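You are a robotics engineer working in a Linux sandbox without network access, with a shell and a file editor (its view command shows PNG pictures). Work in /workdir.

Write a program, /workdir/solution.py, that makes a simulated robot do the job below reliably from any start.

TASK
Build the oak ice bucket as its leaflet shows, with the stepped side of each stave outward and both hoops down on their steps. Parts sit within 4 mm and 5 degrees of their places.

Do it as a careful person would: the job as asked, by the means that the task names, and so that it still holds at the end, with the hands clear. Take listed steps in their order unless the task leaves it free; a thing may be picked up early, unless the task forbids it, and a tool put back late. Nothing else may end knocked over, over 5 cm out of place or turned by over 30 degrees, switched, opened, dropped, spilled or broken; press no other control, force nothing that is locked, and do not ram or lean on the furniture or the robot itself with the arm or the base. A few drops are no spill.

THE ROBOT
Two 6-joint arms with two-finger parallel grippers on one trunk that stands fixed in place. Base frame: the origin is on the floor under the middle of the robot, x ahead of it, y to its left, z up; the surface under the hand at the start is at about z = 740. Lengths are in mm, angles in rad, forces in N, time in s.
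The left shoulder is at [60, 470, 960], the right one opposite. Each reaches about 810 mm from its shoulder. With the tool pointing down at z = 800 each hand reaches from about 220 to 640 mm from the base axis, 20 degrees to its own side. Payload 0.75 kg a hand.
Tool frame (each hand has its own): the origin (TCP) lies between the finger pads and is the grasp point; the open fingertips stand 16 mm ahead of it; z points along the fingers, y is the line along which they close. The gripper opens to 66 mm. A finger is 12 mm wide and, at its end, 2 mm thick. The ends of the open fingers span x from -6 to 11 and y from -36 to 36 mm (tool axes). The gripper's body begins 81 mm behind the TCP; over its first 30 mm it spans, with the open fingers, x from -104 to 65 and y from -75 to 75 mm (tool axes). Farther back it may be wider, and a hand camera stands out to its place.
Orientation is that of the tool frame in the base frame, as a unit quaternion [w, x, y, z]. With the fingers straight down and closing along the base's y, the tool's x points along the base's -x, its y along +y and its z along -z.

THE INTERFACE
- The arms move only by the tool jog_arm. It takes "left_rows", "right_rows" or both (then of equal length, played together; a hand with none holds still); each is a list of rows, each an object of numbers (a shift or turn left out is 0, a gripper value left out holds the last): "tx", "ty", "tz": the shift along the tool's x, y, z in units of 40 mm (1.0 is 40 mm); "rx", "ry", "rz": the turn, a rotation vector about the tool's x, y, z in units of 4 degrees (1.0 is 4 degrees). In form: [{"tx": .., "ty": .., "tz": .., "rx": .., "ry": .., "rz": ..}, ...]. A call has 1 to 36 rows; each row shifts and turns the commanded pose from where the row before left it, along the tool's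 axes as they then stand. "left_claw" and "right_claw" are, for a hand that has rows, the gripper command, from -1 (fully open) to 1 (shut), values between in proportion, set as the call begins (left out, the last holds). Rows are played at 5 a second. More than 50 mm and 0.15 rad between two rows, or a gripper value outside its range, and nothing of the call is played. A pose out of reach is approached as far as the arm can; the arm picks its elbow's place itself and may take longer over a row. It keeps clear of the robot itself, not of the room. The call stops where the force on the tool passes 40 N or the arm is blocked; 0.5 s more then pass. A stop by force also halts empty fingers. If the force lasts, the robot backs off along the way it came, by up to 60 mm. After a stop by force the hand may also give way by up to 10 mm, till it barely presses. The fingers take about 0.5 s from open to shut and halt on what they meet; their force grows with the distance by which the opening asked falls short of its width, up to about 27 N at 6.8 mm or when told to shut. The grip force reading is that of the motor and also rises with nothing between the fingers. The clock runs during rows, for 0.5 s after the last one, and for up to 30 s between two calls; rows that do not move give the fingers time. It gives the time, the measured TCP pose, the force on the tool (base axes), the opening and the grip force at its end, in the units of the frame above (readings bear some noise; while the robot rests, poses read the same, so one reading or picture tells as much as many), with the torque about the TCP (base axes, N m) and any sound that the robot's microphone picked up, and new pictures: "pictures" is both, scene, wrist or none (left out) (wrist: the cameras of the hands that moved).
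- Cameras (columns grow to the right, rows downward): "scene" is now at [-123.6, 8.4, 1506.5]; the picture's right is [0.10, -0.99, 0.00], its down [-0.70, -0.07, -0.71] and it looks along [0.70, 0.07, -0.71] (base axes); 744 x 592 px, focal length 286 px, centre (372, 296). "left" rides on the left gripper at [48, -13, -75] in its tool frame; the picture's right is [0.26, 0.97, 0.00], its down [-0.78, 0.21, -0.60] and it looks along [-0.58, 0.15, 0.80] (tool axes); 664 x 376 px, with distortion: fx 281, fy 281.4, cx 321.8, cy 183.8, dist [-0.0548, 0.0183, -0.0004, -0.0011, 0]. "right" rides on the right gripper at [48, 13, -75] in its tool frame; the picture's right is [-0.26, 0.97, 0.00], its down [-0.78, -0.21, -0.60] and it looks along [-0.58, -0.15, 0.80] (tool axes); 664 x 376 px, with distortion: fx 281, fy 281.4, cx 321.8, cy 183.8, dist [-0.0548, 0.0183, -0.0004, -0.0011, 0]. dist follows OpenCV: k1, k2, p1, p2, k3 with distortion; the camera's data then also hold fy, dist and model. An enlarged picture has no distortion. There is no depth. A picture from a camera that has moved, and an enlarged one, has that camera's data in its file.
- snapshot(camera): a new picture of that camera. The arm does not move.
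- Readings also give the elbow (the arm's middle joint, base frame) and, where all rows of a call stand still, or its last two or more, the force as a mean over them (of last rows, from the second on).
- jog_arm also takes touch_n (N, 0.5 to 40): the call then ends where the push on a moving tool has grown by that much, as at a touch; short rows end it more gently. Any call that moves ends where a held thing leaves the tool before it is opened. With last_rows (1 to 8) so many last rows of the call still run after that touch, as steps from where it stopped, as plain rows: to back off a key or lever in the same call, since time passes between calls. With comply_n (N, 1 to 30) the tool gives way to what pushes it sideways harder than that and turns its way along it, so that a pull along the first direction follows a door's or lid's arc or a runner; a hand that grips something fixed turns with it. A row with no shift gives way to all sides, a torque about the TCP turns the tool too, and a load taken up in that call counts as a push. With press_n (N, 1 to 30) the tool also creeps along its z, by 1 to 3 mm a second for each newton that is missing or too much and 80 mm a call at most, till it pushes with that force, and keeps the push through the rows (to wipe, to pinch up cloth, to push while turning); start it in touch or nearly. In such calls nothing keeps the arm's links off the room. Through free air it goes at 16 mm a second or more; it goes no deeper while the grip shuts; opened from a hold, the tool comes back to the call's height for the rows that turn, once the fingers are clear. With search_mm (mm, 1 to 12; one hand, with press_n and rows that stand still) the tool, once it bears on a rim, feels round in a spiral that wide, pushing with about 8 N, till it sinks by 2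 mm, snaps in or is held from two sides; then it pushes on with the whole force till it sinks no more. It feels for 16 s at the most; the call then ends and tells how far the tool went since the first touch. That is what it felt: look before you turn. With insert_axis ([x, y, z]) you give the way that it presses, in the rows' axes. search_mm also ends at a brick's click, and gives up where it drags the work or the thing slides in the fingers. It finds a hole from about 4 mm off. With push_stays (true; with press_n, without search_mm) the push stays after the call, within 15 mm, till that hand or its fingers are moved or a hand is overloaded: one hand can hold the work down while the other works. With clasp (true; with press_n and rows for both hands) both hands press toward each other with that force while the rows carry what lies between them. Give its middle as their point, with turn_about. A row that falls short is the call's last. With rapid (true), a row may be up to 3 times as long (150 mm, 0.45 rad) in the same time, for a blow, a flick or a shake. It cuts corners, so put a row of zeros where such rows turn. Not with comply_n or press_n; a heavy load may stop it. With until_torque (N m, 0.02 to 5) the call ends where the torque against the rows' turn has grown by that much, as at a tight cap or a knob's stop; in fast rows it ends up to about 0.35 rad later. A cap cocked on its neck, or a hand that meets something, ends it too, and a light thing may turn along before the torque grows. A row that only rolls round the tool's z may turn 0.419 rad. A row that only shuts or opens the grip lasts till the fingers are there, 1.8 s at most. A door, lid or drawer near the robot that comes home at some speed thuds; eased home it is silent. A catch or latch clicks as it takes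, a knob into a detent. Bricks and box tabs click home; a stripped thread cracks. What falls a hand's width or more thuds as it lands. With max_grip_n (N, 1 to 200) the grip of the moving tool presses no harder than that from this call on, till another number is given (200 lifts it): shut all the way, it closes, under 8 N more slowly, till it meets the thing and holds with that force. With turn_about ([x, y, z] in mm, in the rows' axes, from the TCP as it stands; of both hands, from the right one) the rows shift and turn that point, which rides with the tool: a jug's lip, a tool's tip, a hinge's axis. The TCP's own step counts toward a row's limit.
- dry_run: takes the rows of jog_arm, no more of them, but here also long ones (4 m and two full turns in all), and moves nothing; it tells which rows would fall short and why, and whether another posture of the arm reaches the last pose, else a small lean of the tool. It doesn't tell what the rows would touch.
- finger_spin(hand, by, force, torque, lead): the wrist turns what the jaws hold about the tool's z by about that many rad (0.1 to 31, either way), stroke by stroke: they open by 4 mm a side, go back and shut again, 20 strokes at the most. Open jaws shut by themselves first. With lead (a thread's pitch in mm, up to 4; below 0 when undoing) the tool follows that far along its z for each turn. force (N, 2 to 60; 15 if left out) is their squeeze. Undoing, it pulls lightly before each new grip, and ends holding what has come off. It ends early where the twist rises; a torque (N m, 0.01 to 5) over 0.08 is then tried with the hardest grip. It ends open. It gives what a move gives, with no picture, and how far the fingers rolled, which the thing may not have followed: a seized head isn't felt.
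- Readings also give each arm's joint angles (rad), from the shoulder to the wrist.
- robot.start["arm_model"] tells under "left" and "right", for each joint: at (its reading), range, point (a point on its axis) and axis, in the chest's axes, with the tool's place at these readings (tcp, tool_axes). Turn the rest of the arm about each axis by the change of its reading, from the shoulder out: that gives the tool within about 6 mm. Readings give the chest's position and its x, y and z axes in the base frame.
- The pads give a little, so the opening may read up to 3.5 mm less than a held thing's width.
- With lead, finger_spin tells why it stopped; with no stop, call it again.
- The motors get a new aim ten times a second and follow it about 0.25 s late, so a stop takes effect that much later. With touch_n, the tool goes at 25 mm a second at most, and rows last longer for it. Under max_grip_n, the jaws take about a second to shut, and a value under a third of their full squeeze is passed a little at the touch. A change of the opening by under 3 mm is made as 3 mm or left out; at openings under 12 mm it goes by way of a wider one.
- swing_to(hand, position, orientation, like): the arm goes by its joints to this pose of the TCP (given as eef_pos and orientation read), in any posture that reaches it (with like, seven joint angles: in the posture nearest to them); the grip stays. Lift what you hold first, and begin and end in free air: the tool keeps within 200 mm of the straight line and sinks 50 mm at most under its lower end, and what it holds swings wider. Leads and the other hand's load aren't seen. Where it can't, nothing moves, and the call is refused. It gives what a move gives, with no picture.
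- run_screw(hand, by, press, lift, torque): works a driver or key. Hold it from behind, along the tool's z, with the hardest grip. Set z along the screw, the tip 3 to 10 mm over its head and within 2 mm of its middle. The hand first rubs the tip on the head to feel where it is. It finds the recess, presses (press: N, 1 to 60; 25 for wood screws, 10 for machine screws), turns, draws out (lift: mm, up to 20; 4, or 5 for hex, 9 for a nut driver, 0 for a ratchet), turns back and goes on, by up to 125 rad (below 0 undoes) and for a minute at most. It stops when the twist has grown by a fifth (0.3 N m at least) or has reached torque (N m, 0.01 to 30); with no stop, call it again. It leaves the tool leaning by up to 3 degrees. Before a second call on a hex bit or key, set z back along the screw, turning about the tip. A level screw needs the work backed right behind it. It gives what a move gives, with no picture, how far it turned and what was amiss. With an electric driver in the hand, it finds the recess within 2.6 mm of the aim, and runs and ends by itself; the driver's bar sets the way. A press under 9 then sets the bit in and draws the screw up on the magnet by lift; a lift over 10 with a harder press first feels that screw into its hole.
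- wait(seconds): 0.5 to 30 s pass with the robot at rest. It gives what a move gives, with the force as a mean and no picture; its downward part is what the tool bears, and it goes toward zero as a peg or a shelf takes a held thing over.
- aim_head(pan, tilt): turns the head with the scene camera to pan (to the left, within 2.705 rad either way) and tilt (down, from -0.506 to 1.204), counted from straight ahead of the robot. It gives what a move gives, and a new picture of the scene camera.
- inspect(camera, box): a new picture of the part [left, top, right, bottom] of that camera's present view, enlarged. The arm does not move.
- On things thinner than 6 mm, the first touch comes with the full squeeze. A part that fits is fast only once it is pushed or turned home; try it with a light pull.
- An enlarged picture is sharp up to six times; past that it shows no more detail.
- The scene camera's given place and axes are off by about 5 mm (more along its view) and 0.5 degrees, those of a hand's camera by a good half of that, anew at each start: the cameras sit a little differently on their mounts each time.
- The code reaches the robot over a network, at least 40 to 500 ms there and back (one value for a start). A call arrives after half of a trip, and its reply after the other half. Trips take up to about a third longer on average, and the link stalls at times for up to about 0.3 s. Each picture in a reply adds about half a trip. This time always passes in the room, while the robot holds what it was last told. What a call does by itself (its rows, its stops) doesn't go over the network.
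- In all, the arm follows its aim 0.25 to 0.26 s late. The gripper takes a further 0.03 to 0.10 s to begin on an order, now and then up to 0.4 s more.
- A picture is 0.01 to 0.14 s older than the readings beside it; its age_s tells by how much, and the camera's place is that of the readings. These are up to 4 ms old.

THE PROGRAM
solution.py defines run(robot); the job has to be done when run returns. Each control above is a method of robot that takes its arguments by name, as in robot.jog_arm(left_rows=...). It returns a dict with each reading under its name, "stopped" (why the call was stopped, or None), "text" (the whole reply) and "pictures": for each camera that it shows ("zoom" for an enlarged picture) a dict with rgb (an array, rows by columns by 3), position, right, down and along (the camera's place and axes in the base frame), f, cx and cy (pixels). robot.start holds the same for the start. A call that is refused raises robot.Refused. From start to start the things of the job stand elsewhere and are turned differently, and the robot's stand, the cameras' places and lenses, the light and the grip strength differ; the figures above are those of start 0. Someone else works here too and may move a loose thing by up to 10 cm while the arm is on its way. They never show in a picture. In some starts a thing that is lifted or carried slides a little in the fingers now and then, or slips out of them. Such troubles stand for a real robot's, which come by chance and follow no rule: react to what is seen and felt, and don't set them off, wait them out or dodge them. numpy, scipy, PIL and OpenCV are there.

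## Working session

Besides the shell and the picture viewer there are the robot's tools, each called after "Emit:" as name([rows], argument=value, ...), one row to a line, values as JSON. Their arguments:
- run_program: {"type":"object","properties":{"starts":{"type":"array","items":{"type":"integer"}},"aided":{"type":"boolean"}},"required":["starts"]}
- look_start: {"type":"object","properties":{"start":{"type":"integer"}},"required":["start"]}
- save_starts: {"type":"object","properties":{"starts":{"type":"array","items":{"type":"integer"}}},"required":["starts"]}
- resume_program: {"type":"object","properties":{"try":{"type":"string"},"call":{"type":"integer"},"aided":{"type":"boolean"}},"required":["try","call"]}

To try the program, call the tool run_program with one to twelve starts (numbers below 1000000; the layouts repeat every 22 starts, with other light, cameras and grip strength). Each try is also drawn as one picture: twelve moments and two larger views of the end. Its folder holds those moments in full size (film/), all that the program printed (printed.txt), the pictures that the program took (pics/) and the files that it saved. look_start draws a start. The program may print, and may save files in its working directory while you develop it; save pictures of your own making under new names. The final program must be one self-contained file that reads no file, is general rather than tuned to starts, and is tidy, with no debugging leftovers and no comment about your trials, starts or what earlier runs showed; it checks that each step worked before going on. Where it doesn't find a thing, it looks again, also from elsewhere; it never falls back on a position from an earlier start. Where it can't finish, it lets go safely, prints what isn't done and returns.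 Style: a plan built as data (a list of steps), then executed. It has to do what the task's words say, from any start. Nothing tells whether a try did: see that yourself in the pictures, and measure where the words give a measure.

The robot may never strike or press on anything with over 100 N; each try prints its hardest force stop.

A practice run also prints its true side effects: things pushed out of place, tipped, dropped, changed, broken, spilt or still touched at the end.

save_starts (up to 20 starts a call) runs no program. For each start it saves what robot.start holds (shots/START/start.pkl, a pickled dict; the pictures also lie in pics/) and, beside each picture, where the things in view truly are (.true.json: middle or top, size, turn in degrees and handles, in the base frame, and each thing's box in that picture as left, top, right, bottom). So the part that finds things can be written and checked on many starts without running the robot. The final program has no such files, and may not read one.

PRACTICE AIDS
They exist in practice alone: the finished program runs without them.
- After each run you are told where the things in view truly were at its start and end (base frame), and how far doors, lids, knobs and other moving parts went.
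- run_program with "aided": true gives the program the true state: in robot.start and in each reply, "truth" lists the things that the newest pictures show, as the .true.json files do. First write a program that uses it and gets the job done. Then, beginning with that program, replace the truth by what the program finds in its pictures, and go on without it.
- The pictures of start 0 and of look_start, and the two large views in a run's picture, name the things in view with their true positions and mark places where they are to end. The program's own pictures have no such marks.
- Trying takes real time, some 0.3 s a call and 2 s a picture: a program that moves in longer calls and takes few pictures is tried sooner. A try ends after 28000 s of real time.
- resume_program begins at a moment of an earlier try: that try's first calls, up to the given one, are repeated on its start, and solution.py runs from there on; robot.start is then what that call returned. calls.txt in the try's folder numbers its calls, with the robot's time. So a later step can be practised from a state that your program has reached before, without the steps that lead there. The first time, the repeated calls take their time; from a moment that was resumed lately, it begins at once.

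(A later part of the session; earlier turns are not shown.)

```bash
cd /workdir; cat src/p30*.py src/p35*.py
```

```text
from p20_vision import *
# ------------------------------------------------------------------- parts

TABLE_Z = 740.0
TRAY_Z = 748.0
BOTTOM_HEIGHT = 26.0
SLOT_RING = 62.0
SLOTS = 12
STAVE_HALF = 62.0
SHOULDER = -48.2
STAVE_TOP = 110.2
STAVE_BACK = 58.95
STAVE_WEDGE = np.radians(14.7)
STAVE_PROFILE = [(71.9, SHOULDER), (71.9, -30.1), (69.0, -30.1), (69.0, 29.9),
                 (66.0, 29.9), (66.0, 58.0), (63.5, STAVE_HALF)]
TENON = (-8.75, 8.75), (-3.25, 3.25), (-STAVE_HALF, SHOULDER)


def box_edges(x, y, z):
    round_trip = [[x[0], y[0]], [x[1], y[0]], [x[1], y[1]], [x[0], y[1]], [x[0], y[0]]]
    return ([([p + [h] for p in round_trip], None) for h in z]
            + [([p + [z[0]], p + [z[1]]], None) for p in round_trip[:4]])


def stave_solid(pieces=4):
    """x runs across the stave, y to its stepped side, z from the tenon to the top."""
    def point(radius, side, z):
        return [radius * np.sin(side * STAVE_WEDGE), radius * np.cos(side * STAVE_WEDGE) - SLOT_RING, z]

    def arc(radius, z):
        return [point(radius, side, z) for side in np.linspace(-1, 1, pieces + 1)]

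    def back(z):
        return [point(STAVE_BACK, side, z) for side in (-1, 1)]

    rim = STAVE_PROFILE + [(STAVE_BACK, STAVE_HALF), (STAVE_BACK, SHOULDER), STAVE_PROFILE[0]]
    lines = [(arc(*p), None) for p in STAVE_PROFILE] + [(back(z), None) for z in (STAVE_HALF, SHOULDER)]
    lines += [([point(r, side, z) for r, z in rim], None) for side in (-1, 1)] + box_edges(*TENON)
    lines += [(back(STAVE_PROFILE[n][1]), (0, -1, 0, 0.2, 2)) for n in (2, 4)]
    hulls = [corners(*TENON)]
    for n in (0, 2, 4):
        for side in (-0.67, -0.33, 0, 0.33, 0.67):
            grazing = np.sin(side * STAVE_WEDGE), np.cos(side * STAVE_WEDGE), 0, -0.043, 0.043
            lines.append(([point(r, side, z) for r, z in STAVE_PROFILE[n:n + 2]], grazing))
        section = [(STAVE_PROFILE[n][0], SHOULDER)] + STAVE_PROFILE[n + 1:n + 3]
        hulls.append(sum((arc(*p) for p in section), []) + back(SHOULDER) + back(section[-1][1]))
    return lines, hulls


def long_edges(lines, hulls):
    return [([a, b], window) for points, window in lines for a, b in itertools.pairwise(points)
            if norm(np.subtract(a, b)) > 6], hulls


def bottom_solid():
    """The origin is the middle of the top face; slot 0 lies along x."""
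    slot = np.array(box_edges((SLOT_RING - 3.65, SLOT_RING + 3.65), (-9.25, 9.25), (0, 0))[0][0])
    lines = [(slot @ rot_z(k * 2 * np.pi / SLOTS).T, None) for k in range(SLOTS)]
    wood, foot = [(73.5, 0), (73.5, -16)], [(76, -16), (76, -BOTTOM_HEIGHT)]
    return (lines + [(ring(*r), None) for r in wood + foot],
            [np.concatenate([ring(*r) for r in rings]) for rings in (wood, foot)])


def rack_solid():
    """The origin is on the table under the rack's middle; the rails run along y."""
    boxes = [((-109, 109), (-108.5, 108.5), (0, 10))]
    boxes += [((x, x + 10.4), (-105, 105), (10, 24)) for row in (-75, 0, 75) for x in (row - 14, row + 3.6)]
    return [box_edges(*box)[1] for box in boxes], [corners(*box) for box in boxes]


def circle(radius, z, facing=0):
    """A level circle's lines: all round, or where a wall that faces out (1) or in (-1) shows them."""
    return [([a, b], (*facing * unit((a + b) * [1, 1, 0]), 0.03, 2) if facing else None)
            for a, b in itertools.pairwise(ring(radius, z, 72 if radius > 20 else 20))]


def tube_solid(inner, outer, height):
    """The origin is the middle of the lower end."""
    lines = circle(outer, height) + circle(inner, height) + circle(outer, 0, 1)
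    if height < inner:
        lines += circle(inner, 0, -1)
    lines += [([p, p + height * UP], (*unit(p), -0.08, 0.08)) for p in ring(outer, 0, 39)[1:]]
    edges = np.stack([ring(radius, z, 20) for radius in (inner + 0.5, outer + 0.5) for z in (0, height)], 1)
    return lines, [np.r_[a, b] for a, b in itertools.pairwise(edges)]


def lid_solid():
    """The origin is under the plug, on which the lid rests."""
    lines = circle(66, 16) + circle(66, 8, 1) + circle(10, 42.5) + circle(13, 39) + circle(12.5, 31, 1)
    return lines, [drum((0, 0), *size, 20) for size in ((66, 8, 16), (51, 0, 8), (13, 16, 42.5))]


@dataclass(eq=False)
class Round:
    """A round part: its circles as (radius, z), the height of its place over the bottom, and how to hold it.

    The fingers meet it at `grip` (radius, z), reach `depth` past that, and then stand `width` apart.
    """
    name: str
    shape: Shape
    circles: list
    place: float
    grip: tuple
    depth: float
    width: float

    def __post_init__(self):
        self.points = surface(self.shape.hulls, 5.0)


def tube(name, inner, outer, height, place, depth):
    return Round(name, Shape(*tube_solid(inner, outer, height), step=7.0, windowed=True),
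                 [(inner, height), (outer, height), (outer, 0)], place, ((inner + outer) / 2, height), depth, outer - inner)


BLACK_HOOP = tube("black hoop", 69.5, 72.5, 18, 18, 12)
BRASS_HOOP = tube("brass hoop", 66.5, 69.5, 18, 78, 11)
LINER = tube("steel liner", 52, 55, 108, 0, 18)
LID = Round("lid", Shape(*lid_solid(), step=7.0, windowed=True), [(66, 16), (10, 42.5), (13, 39)], 102,
            (0, 36), 12, 26)
ROUNDS = [BLACK_HOOP, BRASS_HOOP, LINER, LID]
RACK = Shape(*rack_solid(), step=12.0)
STAVE = Shape(*stave_solid(), merge=1.3)
STAVE_SKETCH = Shape(*long_edges(*stave_solid(2)), step=13.0, merge=2.5)
BOTTOM = Shape(*bottom_solid(), step=6.0)


def seat(bottom, slot):
    """The pose of a stave that is home in this slot."""
    return bottom @ frame(rot_z(slot * 2 * np.pi / SLOTS - np.pi / 2)) @ shift(0, SLOT_RING, -SHOULDER)


def round_centres(view, rings, count, cell=2.0):
    """Likely middles (x, y) of level circles, given as (radius, z), best first."""
    votes = np.zeros((600, 900), np.float32)
    corner = np.array([0.0, -900.0])
    tangent = view.normal[:, ::-1] * [-1, 1]
    for radius, z in rings:
        at = view.on_plane(view.place, z)[:, :2]
        along = view.on_plane(view.place + tangent, z)[:, :2] - at
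        for sense in (-1, 1):
            spot = np.rint((at + sense * radius * unit(along)[:, ::-1] * [-1, 1] - corner) / cell).astype(int)
            inside = ((spot >= 0) & (spot < votes.shape)).all(1)
            np.add.at(votes, tuple(spot[inside].T), (view.weight * np.minimum(norm(along), 2))[inside])
    votes = cv2.GaussianBlur(votes, (0, 0), 1.5) - cv2.GaussianBlur(votes, (0, 0), 5)
    peaks = np.argwhere(votes == cv2.dilate(votes, np.ones((9, 9))))
    return peaks[np.argsort(-votes[tuple(peaks.T)])[:count]] * cell + corner


def slot_spots(view, scale):
    """Pixels at the middles of small dark patches."""
    grey = cv2.GaussianBlur(np.float32(view.rgb).mean(2), (0, 0), 1)
    around = cv2.morphologyEx(grey, cv2.MORPH_CLOSE, np.ones((int(12 * scale) | 1,) * 2))
    _, _, stats, middles = cv2.connectedComponentsWithStats(np.uint8((grey < 0.65 * around) & ~view.hidden))
    area = stats[:, cv2.CC_STAT_AREA] / scale ** 2
    return middles[(area > 20) & (area < 260)]


def on_slot_spots(view, centre):
    """The bottom's pose from the dark patches that form a ring about this point, or None."""
    spots = slot_spots(view, max(0.3, view.scale(centre)))
    out = (view.on_plane(spots, centre[2]) - centre).T
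    near = np.abs(np.hypot(out[0], out[1]) - SLOT_RING) < 12
    if near.sum() < 6:
        return None
    pitch = 2 * np.pi / SLOTS
    angles = heading(out[:, near])
    yaw = np.angle(np.exp(1j * SLOTS * angles).sum()) / SLOTS
    slots = ring(SLOT_RING, 0, SLOTS)[np.rint((angles - yaw) / pitch).astype(int) % SLOTS]
    guess = frame(rot_z(yaw), centre)
    return nudge(guess, adjust(lambda x: view.project(apply(nudge(guess, x), slots)) - spots[near],
                               np.array([20, 20, 20, 0.1, 0.1, 0.1]), (20, 8, 4, 2, 2)))


def find_bottom(view):
    """The bottom's pose and score, in a view whose own pose may be some degrees off."""
    top = TABLE_Z + BOTTOM_HEIGHT
    centres = round_centres(view, [(73.5, top), (SLOT_RING + 3.65, top), (SLOT_RING - 3.65, top)], 6)
    guesses = [on_slot_spots(view, np.r_[centre, top]) for centre in centres]
    fits = [fit([view], BOTTOM, guess, [1.5, 1.5, 3, 0.02, 0.02, 0.01]) for guess in guesses if guess is not None]
    return max(fits, key=lambda found: found[1], default=(None, 0))


def find_rounds(view, parts):
    """Pose and score of each of these round parts that the view shows standing on the tray or the table."""
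    fits = []
    for part, z in itertools.product(parts, (TRAY_Z, TABLE_Z)):
        centres = round_centres(view, [(radius, z + height) for radius, height in part.circles], 6)
        poses = np.array([shift(x + dx, y + dy, z) for x, y in centres for dx in (-3, 0, 3) for dy in (-3, 0, 3)])
        poses = refine([view], part.shape, poses, freedom=LEVEL)
        fits += [(points, part, T) for points, T in zip(score([view], part.shape, poses), poses)]
    found = {}
    for points, part, T in sorted(fits, key=lambda entry: -entry[0]):
        if points > 150 and part.name not in found and all(norm((T - P)[:2, 3]) > 90 for P, _ in found.values()):
            found[part.name] = T, points
    return found
from p30_parts import *
# ------------------------------------------------------- finding the staves

STAVE_BODY = Body(STAVE.hulls)
STAVE_POINTS = surface(STAVE.hulls, 3.0)
RACK_POINTS = surface(RACK.hulls)


def find_rack(views, last=None):
    """The rack's pose: near where it last was, or anywhere to the left."""
    grid = itertools.product(np.arange(380, 640, 4), np.arange(120, 420, 20), np.arange(-0.14, 0.15, 0.035))
    rough = [search(views[:1], RACK, np.array([frame(rot_z(yaw), (x, y, TABLE_Z)) for x, y, yaw in grid]), LEVEL)[0]]
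    if last is not None:
        rough.append(fit(views, RACK, last, [10, 10, 0, 0, 0, 0.1], tries=60, freedom=LEVEL)[0])
    poses = [T @ shift(x, y) for T in rough for x in (-75, 0, 75) for y in range(-40, 41, 4)]
    return search(views, RACK, np.array(poses), LEVEL)[0]


def stave_templates():
    """Looks of a stave for each slant to the camera, each hung on one of its two long outlines."""
    templates = {}
    middle = np.abs(STAVE_SKETCH.points[:, 2]) < 20
    for slant in np.radians([0, 14, 25, 33, 40, 46, 52, 57, 62, 67, -14, -25, -33, -40, -46, -52, -57, -62, -67]):
        for roll in np.arange(16) * np.pi / 8:
            R = rot_y(np.pi / 2 - slant) @ rot_z(roll)
            points, tangents = STAVE_SKETCH.points @ R.T, STAVE_SKETCH.tangents @ R.T
            lengths = STAVE_SKETCH.visible(1e4 * R[2:])[0] * STAVE_SKETCH.lengths * norm(tangents[:, :2])
            seen = lengths > 2
            bins = np.rint(heading(tangents[seen].T) * BINS / np.pi).astype(np.int32)
            for sense in (-1, 1):
                x, y, _ = STAVE_SKETCH.points[np.argmax(np.where(middle, sense * points[:, 1], -99))]
                hang = frame(R) @ shift(-x, -y)
                samples = np.float32(hang @ np.c_[STAVE_SKETCH.points[seen], np.ones(seen.sum())].T)
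                templates.setdefault(slant, []).append((hang, samples, bins, np.float32(lengths[seen])))
    return templates


TEMPLATES = stave_templates()


def edge_odds(view, sigma):
    """For each direction and every second pixel, the log odds that an outline runs there."""
    y, x = np.mgrid[0:view.height:2, 0:view.width:2]
    odds = np.zeros((BINS,) + x.shape, np.float32)
    for k, edge in enumerate(view.nearest[:, ::2, ::2]):
        miss = (view.place[edge, 0] - np.float32(x)) ** 2 + (view.place[edge, 1] - np.float32(y)) ** 2
        hit = view.weight[edge] * np.exp(miss * np.float32(-0.5 / sigma ** 2))
        chance = 0.8 * cv2.GaussianBlur(hit, (0, 0), 2.5 * sigma) + 0.15
        odds[k] = np.log(0.45 + 0.55 * hit / chance) * ~view.hidden[::2, ::2]
    odds[:, [0, -1]] = odds[:, :, [0, -1]] = -0.2
    return odds


def straight_edges(view, wanted, scale):
    """Points on long straight edges, a few millimetres apart, and the edges' directions."""
    place, tangent = view.place[wanted], view.normal[wanted, ::-1] * [-1, 1]
    k = np.rint(view.angle[wanted] * BINS / np.pi).astype(int) % BINS
    support, direction = np.zeros(len(k)), np.zeros(tangent.shape)
    for along in np.linspace(-10, 10, 8) * scale:
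        probe = place + tangent * along
        x, y = np.clip(probe + 0.5, 0, [view.width - 1, view.height - 1]).astype(int).T
        edge = view.nearest[k, y, x]
        weight = view.weight[edge] * (norm(view.place[edge] - probe) < 1 + 0.08 * abs(along))
        support += weight / 8
        direction += (weight * along)[:, None] * (view.place[edge] - place)
    order = np.argsort(-support)[:(support > 0.6).sum()]
    cells = np.c_[place[order] // (4 * scale), k[order] // 4]
    order = order[np.sort(np.unique(cells, axis=0, return_index=True)[1])[:2000]]
    return place[order], unit(direction[order])


def stave_guesses(view, wanted, count=800):
    """Rough poses of staves that have an outline among the wanted edges."""
    scale = view.scale(view.on_plane(view.place[wanted].mean(0), TABLE_Z + 25))
    place, direction = straight_edges(view, wanted, scale)
    place, direction = np.r_[place, place], np.r_[direction, -direction]
    odds = edge_odds(view, 1.7 * scale)
    _, height, width = odds.shape
    odds = np.tile(odds.ravel(), 3)
    z = -view.rays(place)
    x = view.rays(place + direction) + z
    x = unit(x - z * (x * z).sum(1)[:, None])
    hooks = np.tile(np.eye(4), (len(place), 1, 1))
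    hooks[:, :3, :3] = np.stack([x, np.cross(z, x), z], -1)
    first_bin = np.rint(np.arctan2(direction[:, 0], -direction[:, 1]) * BINS / np.pi).astype(np.int32) % BINS + BINS
    u, v = view.centre / 2 + 0.5
    lens = np.array([[view.f / 2, 0, u], [0, view.f / 2, v], [0, 0, 1]]) @ inv(view.pose)[:3]
    scores, poses = [np.zeros(0)], [hooks[:0]]
    for slant, templates in TEMPLATES.items():
        rise = np.abs(np.cos(slant) * x[:, 2] + np.sin(slant) * z[:, 2])
        some = (rise < 0.6) | (rise > 0.85)
        if not some.any():
            continue
        placed = hooks[some]
        placed[:, :3, 3] = view.on_plane(place[some], TABLE_Z + 18 + 52 * rise[some])
        stack = np.float32(lens @ placed).transpose(1, 0, 2).reshape(-1, 4)
        table = []
        for _, samples, bins, lengths in templates:
            u, v, w = (stack @ samples).reshape(3, len(placed), -1)
            rows = (first_bin[some, None] - bins) * height + np.clip(v / w, 0, height - 1).astype(np.int32)
            table.append(odds.take(rows * width + np.clip(u / w, 0, width - 1).astype(np.int32), mode="clip") @ lengths)
        scores.append(np.max(table, 0) - 25 * np.minimum(rise, 1 - rise)[some])
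        poses.append(placed @ np.array([hang for hang, *_ in templates])[np.argmax(table, 0)])
    poses = np.concatenate(poses)[np.argsort(-np.concatenate(scores))[:12 * count]]
    taken = collections.defaultdict(itertools.count)
    ranks = np.array([next(taken[tuple(cell)]) for cell in view.project(poses[:, :3, 3]) // (25 * scale)])
    return poses[ranks < 14][:count]


def distinct(poses, scores, count, distance, angle):
    """The best poses that differ from each other by this much."""
    poses, chosen = poses[np.argsort(-scores)], []
    while len(poses) and len(chosen) < count:
        chosen.append(poses[0])
        change = poses - poses[0]
        poses = poses[(norm(change[:, :3, 3]) > distance) | (norm(norm(change[:, :3, :3])) > 1.41 * angle)]
    return np.array(chosen).reshape(-1, 4, 4)


def turned_about(T):
    """The four poses in which a stave fills about the same room."""
    return [T @ shift(y=2) @ frame(np.diag(signs)) @ shift(y=-2)
            for signs in ((1, 1, 1), (-1, -1, 1), (-1, 1, -1), (1, -1, -1))]


def polish(views, T):
    """The best pose among a stave's turned and slightly moved versions, and its score."""
    rng = np.random.default_rng(0)
    poses = np.repeat(turned_about(T), (14, 6, 6, 6), 0)
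    jumps = rng.normal(size=(len(poses), 6)) * [1, 1, 1, 0.015, 0.015, 0.015]
    jumps += np.outer(rng.normal(size=len(poses)), np.r_[4 * T[:3, 2], 0, 0, 0])
    jumps += np.outer(rng.normal(size=len(poses)), np.r_[0, 0, 0, 0.15 * T[:3, 2]])
    jumps[0] = 0
    poses = refine(views, STAVE, nudge(poses, jumps), FINE[:-1])
    scores = score(views, STAVE, poses)
    return poses[scores.argmax()], scores.max()


def find_staves(views, wanted, solids, known=(), least=150):
    """Poses and scores of the staves that the views agree on, best first.

    `wanted` tells for points whether to look there; `solids` are points that no stave can hold.
    """
    guesses = [np.reshape(known, (-1, 4, 4))]
    for view in views:
        edges = wanted(view.on_plane(view.place, TABLE_Z + 20)) & (view.weight > 0.3)
        poses = stave_guesses(view, edges) if edges.sum() > 50 else []
        if len(poses):
            poses = refine([view], STAVE_SKETCH, poses, (2.5, 1.6, 1.0, 0.7))
            poses = distinct(poses, score([view], STAVE_SKETCH, poses, 0.8), 120, 6, 0.3)
            rays = np.c_[unit(poses[:, :3, 3] - view.eye), np.zeros((len(poses), 3))]
            guesses += [nudge(poses, rays * depth) for depth in range(-24, 25, 8)]
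    poses = refine(views, STAVE_SKETCH, np.concatenate(guesses), (3, 2, 1.3, 0.8))
    poses = distinct(poses, score(views, STAVE_SKETCH, poses, 0.8), 200, 3, 0.2)
    poses = refine(views, STAVE, poses, (1, 0.7, 0.5))
    found = []
    for _ in range(30):
        poses = poses[[-6 < STAVE_BODY.height(T) - TABLE_Z < 50 and STAVE_BODY.gap(T, solids, 1) > -2.5
                       for T in poses]]
        scores = score(views, STAVE, poses) if len(poses) else np.zeros(1)
        if scores.max() < 0.7 * least:
            break
        T, points = polish(views, poses[scores.argmax()])
        poses = np.delete(poses, scores.argmax(), 0)
        if points > least and STAVE_BODY.gap(T, solids, 1) > -2.5:
            found.append((T, points))
            views = [view.besides(STAVE, T) for view in views]
            solids = np.r_[solids, np.float32(apply(T, STAVE_POINTS))]
    return found
```

```bash
cd /workdir; cat src/p40*.py src/p45*.py
```

```text
from p35_staves import *
# -------------------------------------------------------------- the robot

DOWN = np.diag([-1.0, 1.0, -1.0])
OPEN = 66.0


class Trouble(Exception):
    """A step did not go as planned."""


def finger_hulls(width, margin=0.0):
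    """The two fingers in the tool frame, at this opening."""
    m = margin
    finger = np.r_[corners((-4 - m, 8 + m), (-m, 2 + m), (16 + m,)),
                   corners((-22 - m, 21 + m), (-m, 29 + m), (-48, -81))] + [0, width / 2, 0]
    return [finger, finger * [1, -1, 1]]


def body_hulls(side):
    """The hand without its fingers, in the tool frame: rail, cameras and wrist."""
    return [corners((-22, 22), (-64, 64), (-106, -78)),
            corners((-106, -22), (-23, 23), (-142, -90)),
            corners((22, 66), (-13 * side - 14, -13 * side + 14), (-104, -68)),
            corners((-32, 32), (-32, 32), (-225, -106))]


def strain(q):
    """How near a posture is to the arm's limits and to where it loses precision; 0 is easy."""
    margin = np.minimum(q - JOINT_LOW, JOINT_HIGH - q).min()
    terms = [(q[2] - 2.3) / 0.45, (0.75 - q[2]) / 0.35, (0.35 - abs(q[4])) / 0.25, (0.35 - margin) / 0.25,
             (abs(q[3]) - 1.6) / 0.8]
    return sum(max(0, term) ** 2 for term in terms)


def mean_pose(poses):
    return frame(Rotation.from_matrix([T[:3, :3] for T in poses]).mean().as_matrix(),
                 np.mean([T[:3, 3] for T in poses], 0))


class Arm:
    """One arm: its calibration, its friction, where it is and was told to be, and its load.

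    `load` is the shape in its fingers, and `held` that shape's pose in the tool frame.
    """

    def __init__(self, name, start):
        self.name, self.side = name, SIDE[name]
        self.read(start)
        self.offset = np.zeros(6)
        self.given_mount = inv(forward(self.side, self.reading)) @ given_pose(start["pictures"][name])
        self.mount = self.given_mount
        self.command = forward(self.side, self.reading)
        self.goal = self.reading.copy()
        self.trend = np.zeros(6)
        self.bias = np.zeros(6)
        self.load, self.held = None, None
        self.lag = np.radians([0.1, 0.9, 0.4, 0.3, 0.3, 0.35])
        self.sag = np.radians([0, -0.3, -0.1, 0, 0, 0])

    def read(self, reply):
        self.reading = np.delete(np.array(reply[self.name + "_joint angles"], float), 2)
        self.width = reply[self.name + "_grip_width"]
        self.force = np.array(reply[self.name + "_force"])

    @property
    def joints(self):
        return self.reading + self.offset

    @property
    def pose(self):
        return forward(self.side, self.joints)

    def claw(self, opening):
        return {self.name + "_claw": float(np.clip(1 - 2 * opening / OPEN, -1, 1))}

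    def hulls(self, margin=0.0):
        """The hand and its load, in the tool frame."""
        load = self.load.placed(self.held) if self.load else []
        return finger_hulls(self.width, margin) + body_hulls(self.side) + load

    def placed(self, q=None):
        """The hand, its load, the upper arm and the forearm, as they stand or at these joint angles."""
        tool, points, _ = chain(self.side, self.joints if q is None else q)
        knuckle = corners(*[(-32, 32)] * 3)
        return ([apply(tool, hull) for hull in self.hulls(1.5)]
                + [np.r_[knuckle + points[n], knuckle + points[n + 1]] for n in (1, 2)])

    def camera_pose(self, reading, given):
        """The true pose of the hand camera; its given pose is finer than the joint readings."""
        fine = inv(forward(self.side, reading) @ self.given_mount) @ given
        return forward(self.side, reading + self.offset) @ self.mount @ fine

    def solve(self, T, like=None):
        return nearest_posture(self.side, T, self.goal if like is None else like)

    def easiest(self, T):
        return min(postures(self.side, T), key=strain, default=None)

    def line(self, q, T, step=12.0):
        """Joint angles along the straight way from q (left out) to the tool pose T, or None."""
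        way = [q]
        for P in between(forward(self.side, q), T, step):
            way.append(self.solve(P, way[-1]))
            if way[-1] is None or np.abs(way[-1] - way[-2]).max() > 0.5:
                return None
        return way[1:]

    def lead(self, q):
        """The commanded pose that brings the joints from the last goal to q, against their friction."""
        self.trend = np.clip(self.trend + (q - self.goal) / 0.002, -1, 1)
        self.goal = q
        extra = self.bias + self.lag * self.trend + self.sag * gravity_torque(self.side, q)
        return forward(self.side, q - self.offset + extra)

    def tool_for_view(self, eye, target, down):
        """The tool pose that shows the target above the fingers, seen from the eye."""
        z = unit(target - eye)
        y = unit(down - z * (z @ down))
        return frame(np.array([np.cross(y, z), y, z]).T @ rot_x(-0.28), eye) @ inv(self.mount)


def row(A, B):
    """The row from pose A toward pose B, rounded as the robot takes it, and the pose it leads to."""
    step = inv(A) @ B
    values = np.r_[step[:3, 3] / 40, rotvec(step[:3, :3]) / np.radians(4)].round(2)
    return (dict(zip(("tx", "ty", "tz", "rx", "ry", "rz"), values.tolist())),
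            A @ frame(rot(values[3:] * np.radians(4)), values[:3] * 40))


def joint_way(side, start, end, step=32.0):
    """Joint angles from start (left out) to end, in steps that suit one row each."""
    count = max(1, int(np.ceil(np.abs(end - start).max() / 0.17)))
    while True:
        way = np.linspace(start, end, count + 1)
        poses = [forward(side, q) for q in way]
        worst = max(max(norm(d[:3]) / step, norm(d[3:]) / 0.11)
                    for d in itertools.starmap(difference, itertools.pairwise(poses)))
        if worst <= 1:
            return list(way[1:])
        count = int(np.ceil(count * worst))


class Rig:
    """The robot, moved and read in true coordinates."""

    def __init__(self, robot):
        self.robot = robot
        self.reply = robot.start
        self.arms = {name: Arm(name, robot.start) for name in SIDE}
        self.left, self.right = self.arms.values()
        self.pictures = dict(robot.start["pictures"])
        self.head_error = np.eye(4)

    def call(self, control, **arguments):
        self.reply = getattr(self.robot, control)(**arguments)
        for arm in self.arms.values():
            arm.read(self.reply)
        for arm in self.arms.values():
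            gone = "left the tool" in str(self.reply["stopped"]) and arm.width < 2.5
            if arm.load and (gone or arm.load in (STAVE, LID.shape) and arm.width < 1.5):
                arm.load = None
                self.resync(arm)
                raise Trouble(f"what the {arm.name} hand held has slipped out")
        return self.reply

    def send(self, commands, settle=2, **options):
        """Plays commanded poses, one list for each arm; gives the reason for a stop, if any."""
        ways = {arm: [P for A, B in itertools.pairwise([arm.command] + poses) for P in between(A, B, 48, 0.145)]
                for arm, poses in commands.items()}
        length = max(map(len, ways.values())) + settle
        for first in range(0, length, 36):
            rows = {arm.name + "_rows": [] for arm in ways}
            for arm, way in ways.items():
                for n in range(first, min(first + 36, length)):
                    values, arm.command = row(arm.command, way[min(n, len(way) - 1)])
                    rows[arm.name + "_rows"].append(values)
            if self.call("jog_arm", **rows, **options)["stopped"]:
                for arm in ways:
                    self.resync(arm)
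                return self.reply["stopped"]
        return None

    def resync(self, arm):
        """After a stop the robot has set its command to where the tool got."""
        arm.goal = arm.joints
        arm.command = forward(arm.side, arm.reading)

    def swing(self, arm, T, like):
        """Commands a nearby pose outright, in the posture with about these joint readings."""
        x, y, z, w = Rotation.from_matrix(T[:3, :3]).as_quat().tolist()
        stopped = self.call("swing_to", hand=arm.name, position=T[:3, 3].tolist(), orientation=[w, x, y, z],
                            like=np.insert(like, 2, 0).tolist())["stopped"]
        arm.command = T
        if stopped:
            self.resync(arm)
        return stopped

    def anchor(self, arm, q):
        """Ends the drift that rows gather."""
        with contextlib.suppress(self.robot.Refused):
            self.swing(arm, arm.lead(q), q - arm.offset)

    def follow(self, ways, **options):
        return self.send({arm: [arm.lead(q) for q in way] for arm, way in ways.items()}, **options)

    def straight(self, arm, T, step=12.0, **options):
        way = arm.line(arm.goal, T, step)
        if way is None:
            raise Trouble("a straight move leaves the arm's reach")
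        return self.follow({arm: way}, **options)

    def approach(self, arm, T, back, stages=(24, 8, 0), **options):
        """Goes to T against the direction `back`; each stage makes up for what the last fell short."""
        for distance in stages:
            arm.bias += np.clip(0.8 * (arm.goal - arm.joints), -0.02, 0.02)
            stopped = self.straight(arm, shift(*back * distance) @ T, 4 + distance / 2, **options)
            if stopped:
                return stopped
        return None

    def other(self, arm):
        return self.right if arm is self.left else self.left

    def route(self, arm, goal, cloud, floor):
        """The joint angles along a way to the goal that keeps clear of the points and over the floor."""
        body = Body(arm.hulls())
        cloud = np.concatenate([cloud, surface(self.other(arm).placed(), 25)])

        def room(q):
            T = forward(arm.side, q)
            return min(body.gap(T, cloud), body.height(T) - floor)

        def raised(q, angle):
            return np.clip(q + np.array([0, -1, 0.3, 0, 0.5, 0]) * angle, JOINT_LOW, JOINT_HIGH)

        def lifted(q, height):
            T = shift(z=height) @ forward(arm.side, q)
            return (arm.line(q, T, 25) or [raised(q, height / 450)])[-1]

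        home = arm.solve(frame(DOWN, (350, 330 * arm.side, 1100)))
        vias = [[]] + [[lifted(arm.goal, a), lifted(goal, b)]
                       for a, b in itertools.product((0, 70, 160), repeat=2)][1:]
        vias += [[lifted(arm.goal, a), home, lifted(goal, a)] for a in (0, 70, 160)]
        needed = min(20, room(arm.goal) - 2, room(goal) - 2)
        best, least = None, np.inf
        for via in vias:
            way = [q for a, b in itertools.pairwise([arm.goal] + via + [goal]) for q in joint_way(arm.side, a, b)]
            if len(way) < least:
                rooms = np.array([room(q) for q in way + [(a + b) / 2 for a, b in itertools.pairwise(way)]])
                cost = len(way) + 0.5 * np.square(1 - rooms / 50).sum() + 10 * max(0, needed - rooms.min())
                if rooms.min() > min(needed, 4) and cost < least:
                    best, least = way, cost
        if best is None:
            raise Trouble(f"the {arm.name} arm finds no free way")
        return best

    def travel(self, arm, goal, cloud, floor=TABLE_Z, opening=None):
        if goal is None:
            raise Trouble(f"a place is out of the {arm.name} arm's reach")
        if opening is None and np.abs(goal - arm.goal).max() < 0.002:
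            return
        way = self.route(arm, goal, cloud, floor)
        arm.bias = np.zeros(6)
        if self.follow({arm: way}, settle=1, **({} if opening is None else arm.claw(opening))):
            raise Trouble(f"the {arm.name} arm was stopped on its way: {self.reply['stopped']}")
        self.anchor(arm, goal)

    def grip(self, arm, opening, **options):
        return self.send({arm: [arm.command]}, **arm.claw(opening), **options)

    def back_off(self, arm, way):
        """Shifts the hand from where it truly is, as far along the way as it reaches."""
        arm.goal, arm.bias = arm.joints, np.zeros(6)
        for share in (1, 0.6, 0.3):
            line = arm.line(arm.goal, shift(*share * way) @ arm.pose, 8)
            if line:
                return self.follow({arm: line}, settle=1)
        return None

    def turn_head(self, pan, tilt):
        self.pictures["scene"] = self.call("aim_head", pan=float(pan), tilt=float(tilt))["pictures"]["scene"]

    def camera(self, name):
        """The named camera as it stands, with its whole field."""
        picture = self.pictures[name]
        if name == "scene":
            return Camera(picture, given_pose(picture) @ self.head_error)
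        return Camera(picture, self.arms[name].pose @ self.arms[name].mount)

    def look(self, name, points, hiders=()):
        """An enlarged view that takes in these points, with the robot and the hiders left out."""
        camera = self.camera(name)
        hiders = list(hiders)
        for arm in self.arms.values():
            hulls = arm.placed()
            hiders += hulls[:2] if arm.name == name else hulls[:6] + hulls[-2:]
        size = np.array([camera.width, camera.height])
        pixels = np.clip(camera.project(points), 0, size)
        half = size / 2 * np.clip((np.ptp(pixels, axis=0) / size).max(), 1 / 6, 1)
        middle = np.clip((pixels.min(0) + pixels.max(0)) / 2, half, size - half)
        box = np.rint(np.r_[middle - half, middle + half]).astype(int).tolist()
        picture = self.robot.inspect(camera=name, box=box)["pictures"]["zoom"]
        if name == "scene":
            return View(picture, given_pose(picture) @ self.head_error, hiders)
        arm = self.arms[name]
        return View(picture, arm.camera_pose(arm.reading, given_pose(picture)), hiders)
from p40_robot import *
# -------------------------------------------------------------- calibration

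CLEAR_Z = 885.0
CLEAR_X = 660.0


def wall(x):
    """Keeps the hands from the leaflet, which leans back behind the work."""
    y, z = np.mgrid[-400:400:20, 0:400:20].reshape(2, -1)
    return np.float32(np.c_[x + 0.2 * z, y, TABLE_Z + z])


def viewpoints(arm, target, eyes, cloud, floor):
    """Easy postures in free air from which the hand's camera sees the target."""
    body, found = Body(arm.hulls()), []
    for eye, roll in itertools.product(eyes, np.arange(8) * np.pi / 4):
        T = arm.tool_for_view(eye, target, rot_z(roll)[0])
        q = arm.easiest(T)
        if q is not None and strain(q) < 0.7 and T[0, 3] > 230:
            if min(body.height(T) - floor, body.gap(T, cloud)) > 30:
                found.append(q)
    return found


def telling_postures(arm, target, count):
    """Postures that between them show every error of the arm, in an order that keeps ways short."""
    rng = np.random.default_rng(1)
    eyes = target + unit(rng.normal(size=(90, 3)) * [0.7, 0.7, 0] + UP) * rng.uniform(230, 380, (90, 1))
    options, chosen, known = [], [], np.eye(15)
    for q in viewpoints(arm, target, eyes, wall(CLEAR_X - 30), CLEAR_Z):
        T, points, axes = chain(arm.side, q)
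        R, lever = T[:3, :3], target - (T @ arm.mount)[:3, 3]
        J = np.c_[0.125 * np.r_[np.cross(axes, target - points).T, 100 * axes.T], 6 * np.r_[R, 0 * R],
                  0.0125 * np.r_[np.cross(R.T, lever).T, 100 * R], 50 * np.eye(6)[:, [0, 1, 5]]]
        options.append((q, J.T @ J))
    while options and len(chosen) < count:
        q, news = options.pop(np.argmax([np.linalg.slogdet(known + news)[1] for _, news in options]))
        known = known + news
        chosen.append(q)
    tour = [arm.goal]
    while chosen:
        tour.append(chosen.pop(np.argmin([np.abs(q - tour[-1]).max() for q in chosen])))
    return tour[1:]


def calibrate(sightings, guess):
    """Finds joint offsets and camera mounts from sightings of the bottom; gives its pose and the misfit.

    A sighting is (arm, joint reading, given camera pose, the bottom's pose in the camera).
    """
    arms = list(dict.fromkeys(arm for arm, *_ in sightings))
    for arm in arms:
        arm.given_mount = mean_pose([inv(forward(arm.side, reading)) @ given
                                     for owner, reading, given, _ in sightings if owner is arm])
    prior = np.r_[np.tile([0.03, 0.01, 0.01, 0.06, 0.06, 0.06, 2.5, 2.5, 2.5, 0.005, 0.005, 0.005], len(arms)),
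                  30, 30, 0.5, 0.001, 0.001, 1]

    def misfits(x):
        for n, arm in enumerate(arms):
            arm.offset = x[12 * n:12 * n + 6].copy()
            arm.mount = nudge(arm.given_mount, x[12 * n + 6:12 * n + 12])
        bottom = nudge(guess, x[-6:])
        errors = np.array([difference(bottom, arm.camera_pose(reading, given) @ seen)
                           for arm, reading, given, seen in sightings])
        errors[:, 5] = (errors[:, 5] + np.pi / SLOTS) % (2 * np.pi / SLOTS) - np.pi / SLOTS
        return errors / [0.4, 0.4, 0.4, 0.005, 0.005, 0.003]

    x = adjust(misfits, prior, (100, 20, 6, 3, 3, 3))
    return nudge(guess, x[-6:]), np.abs(misfits(x)).max(1)
```

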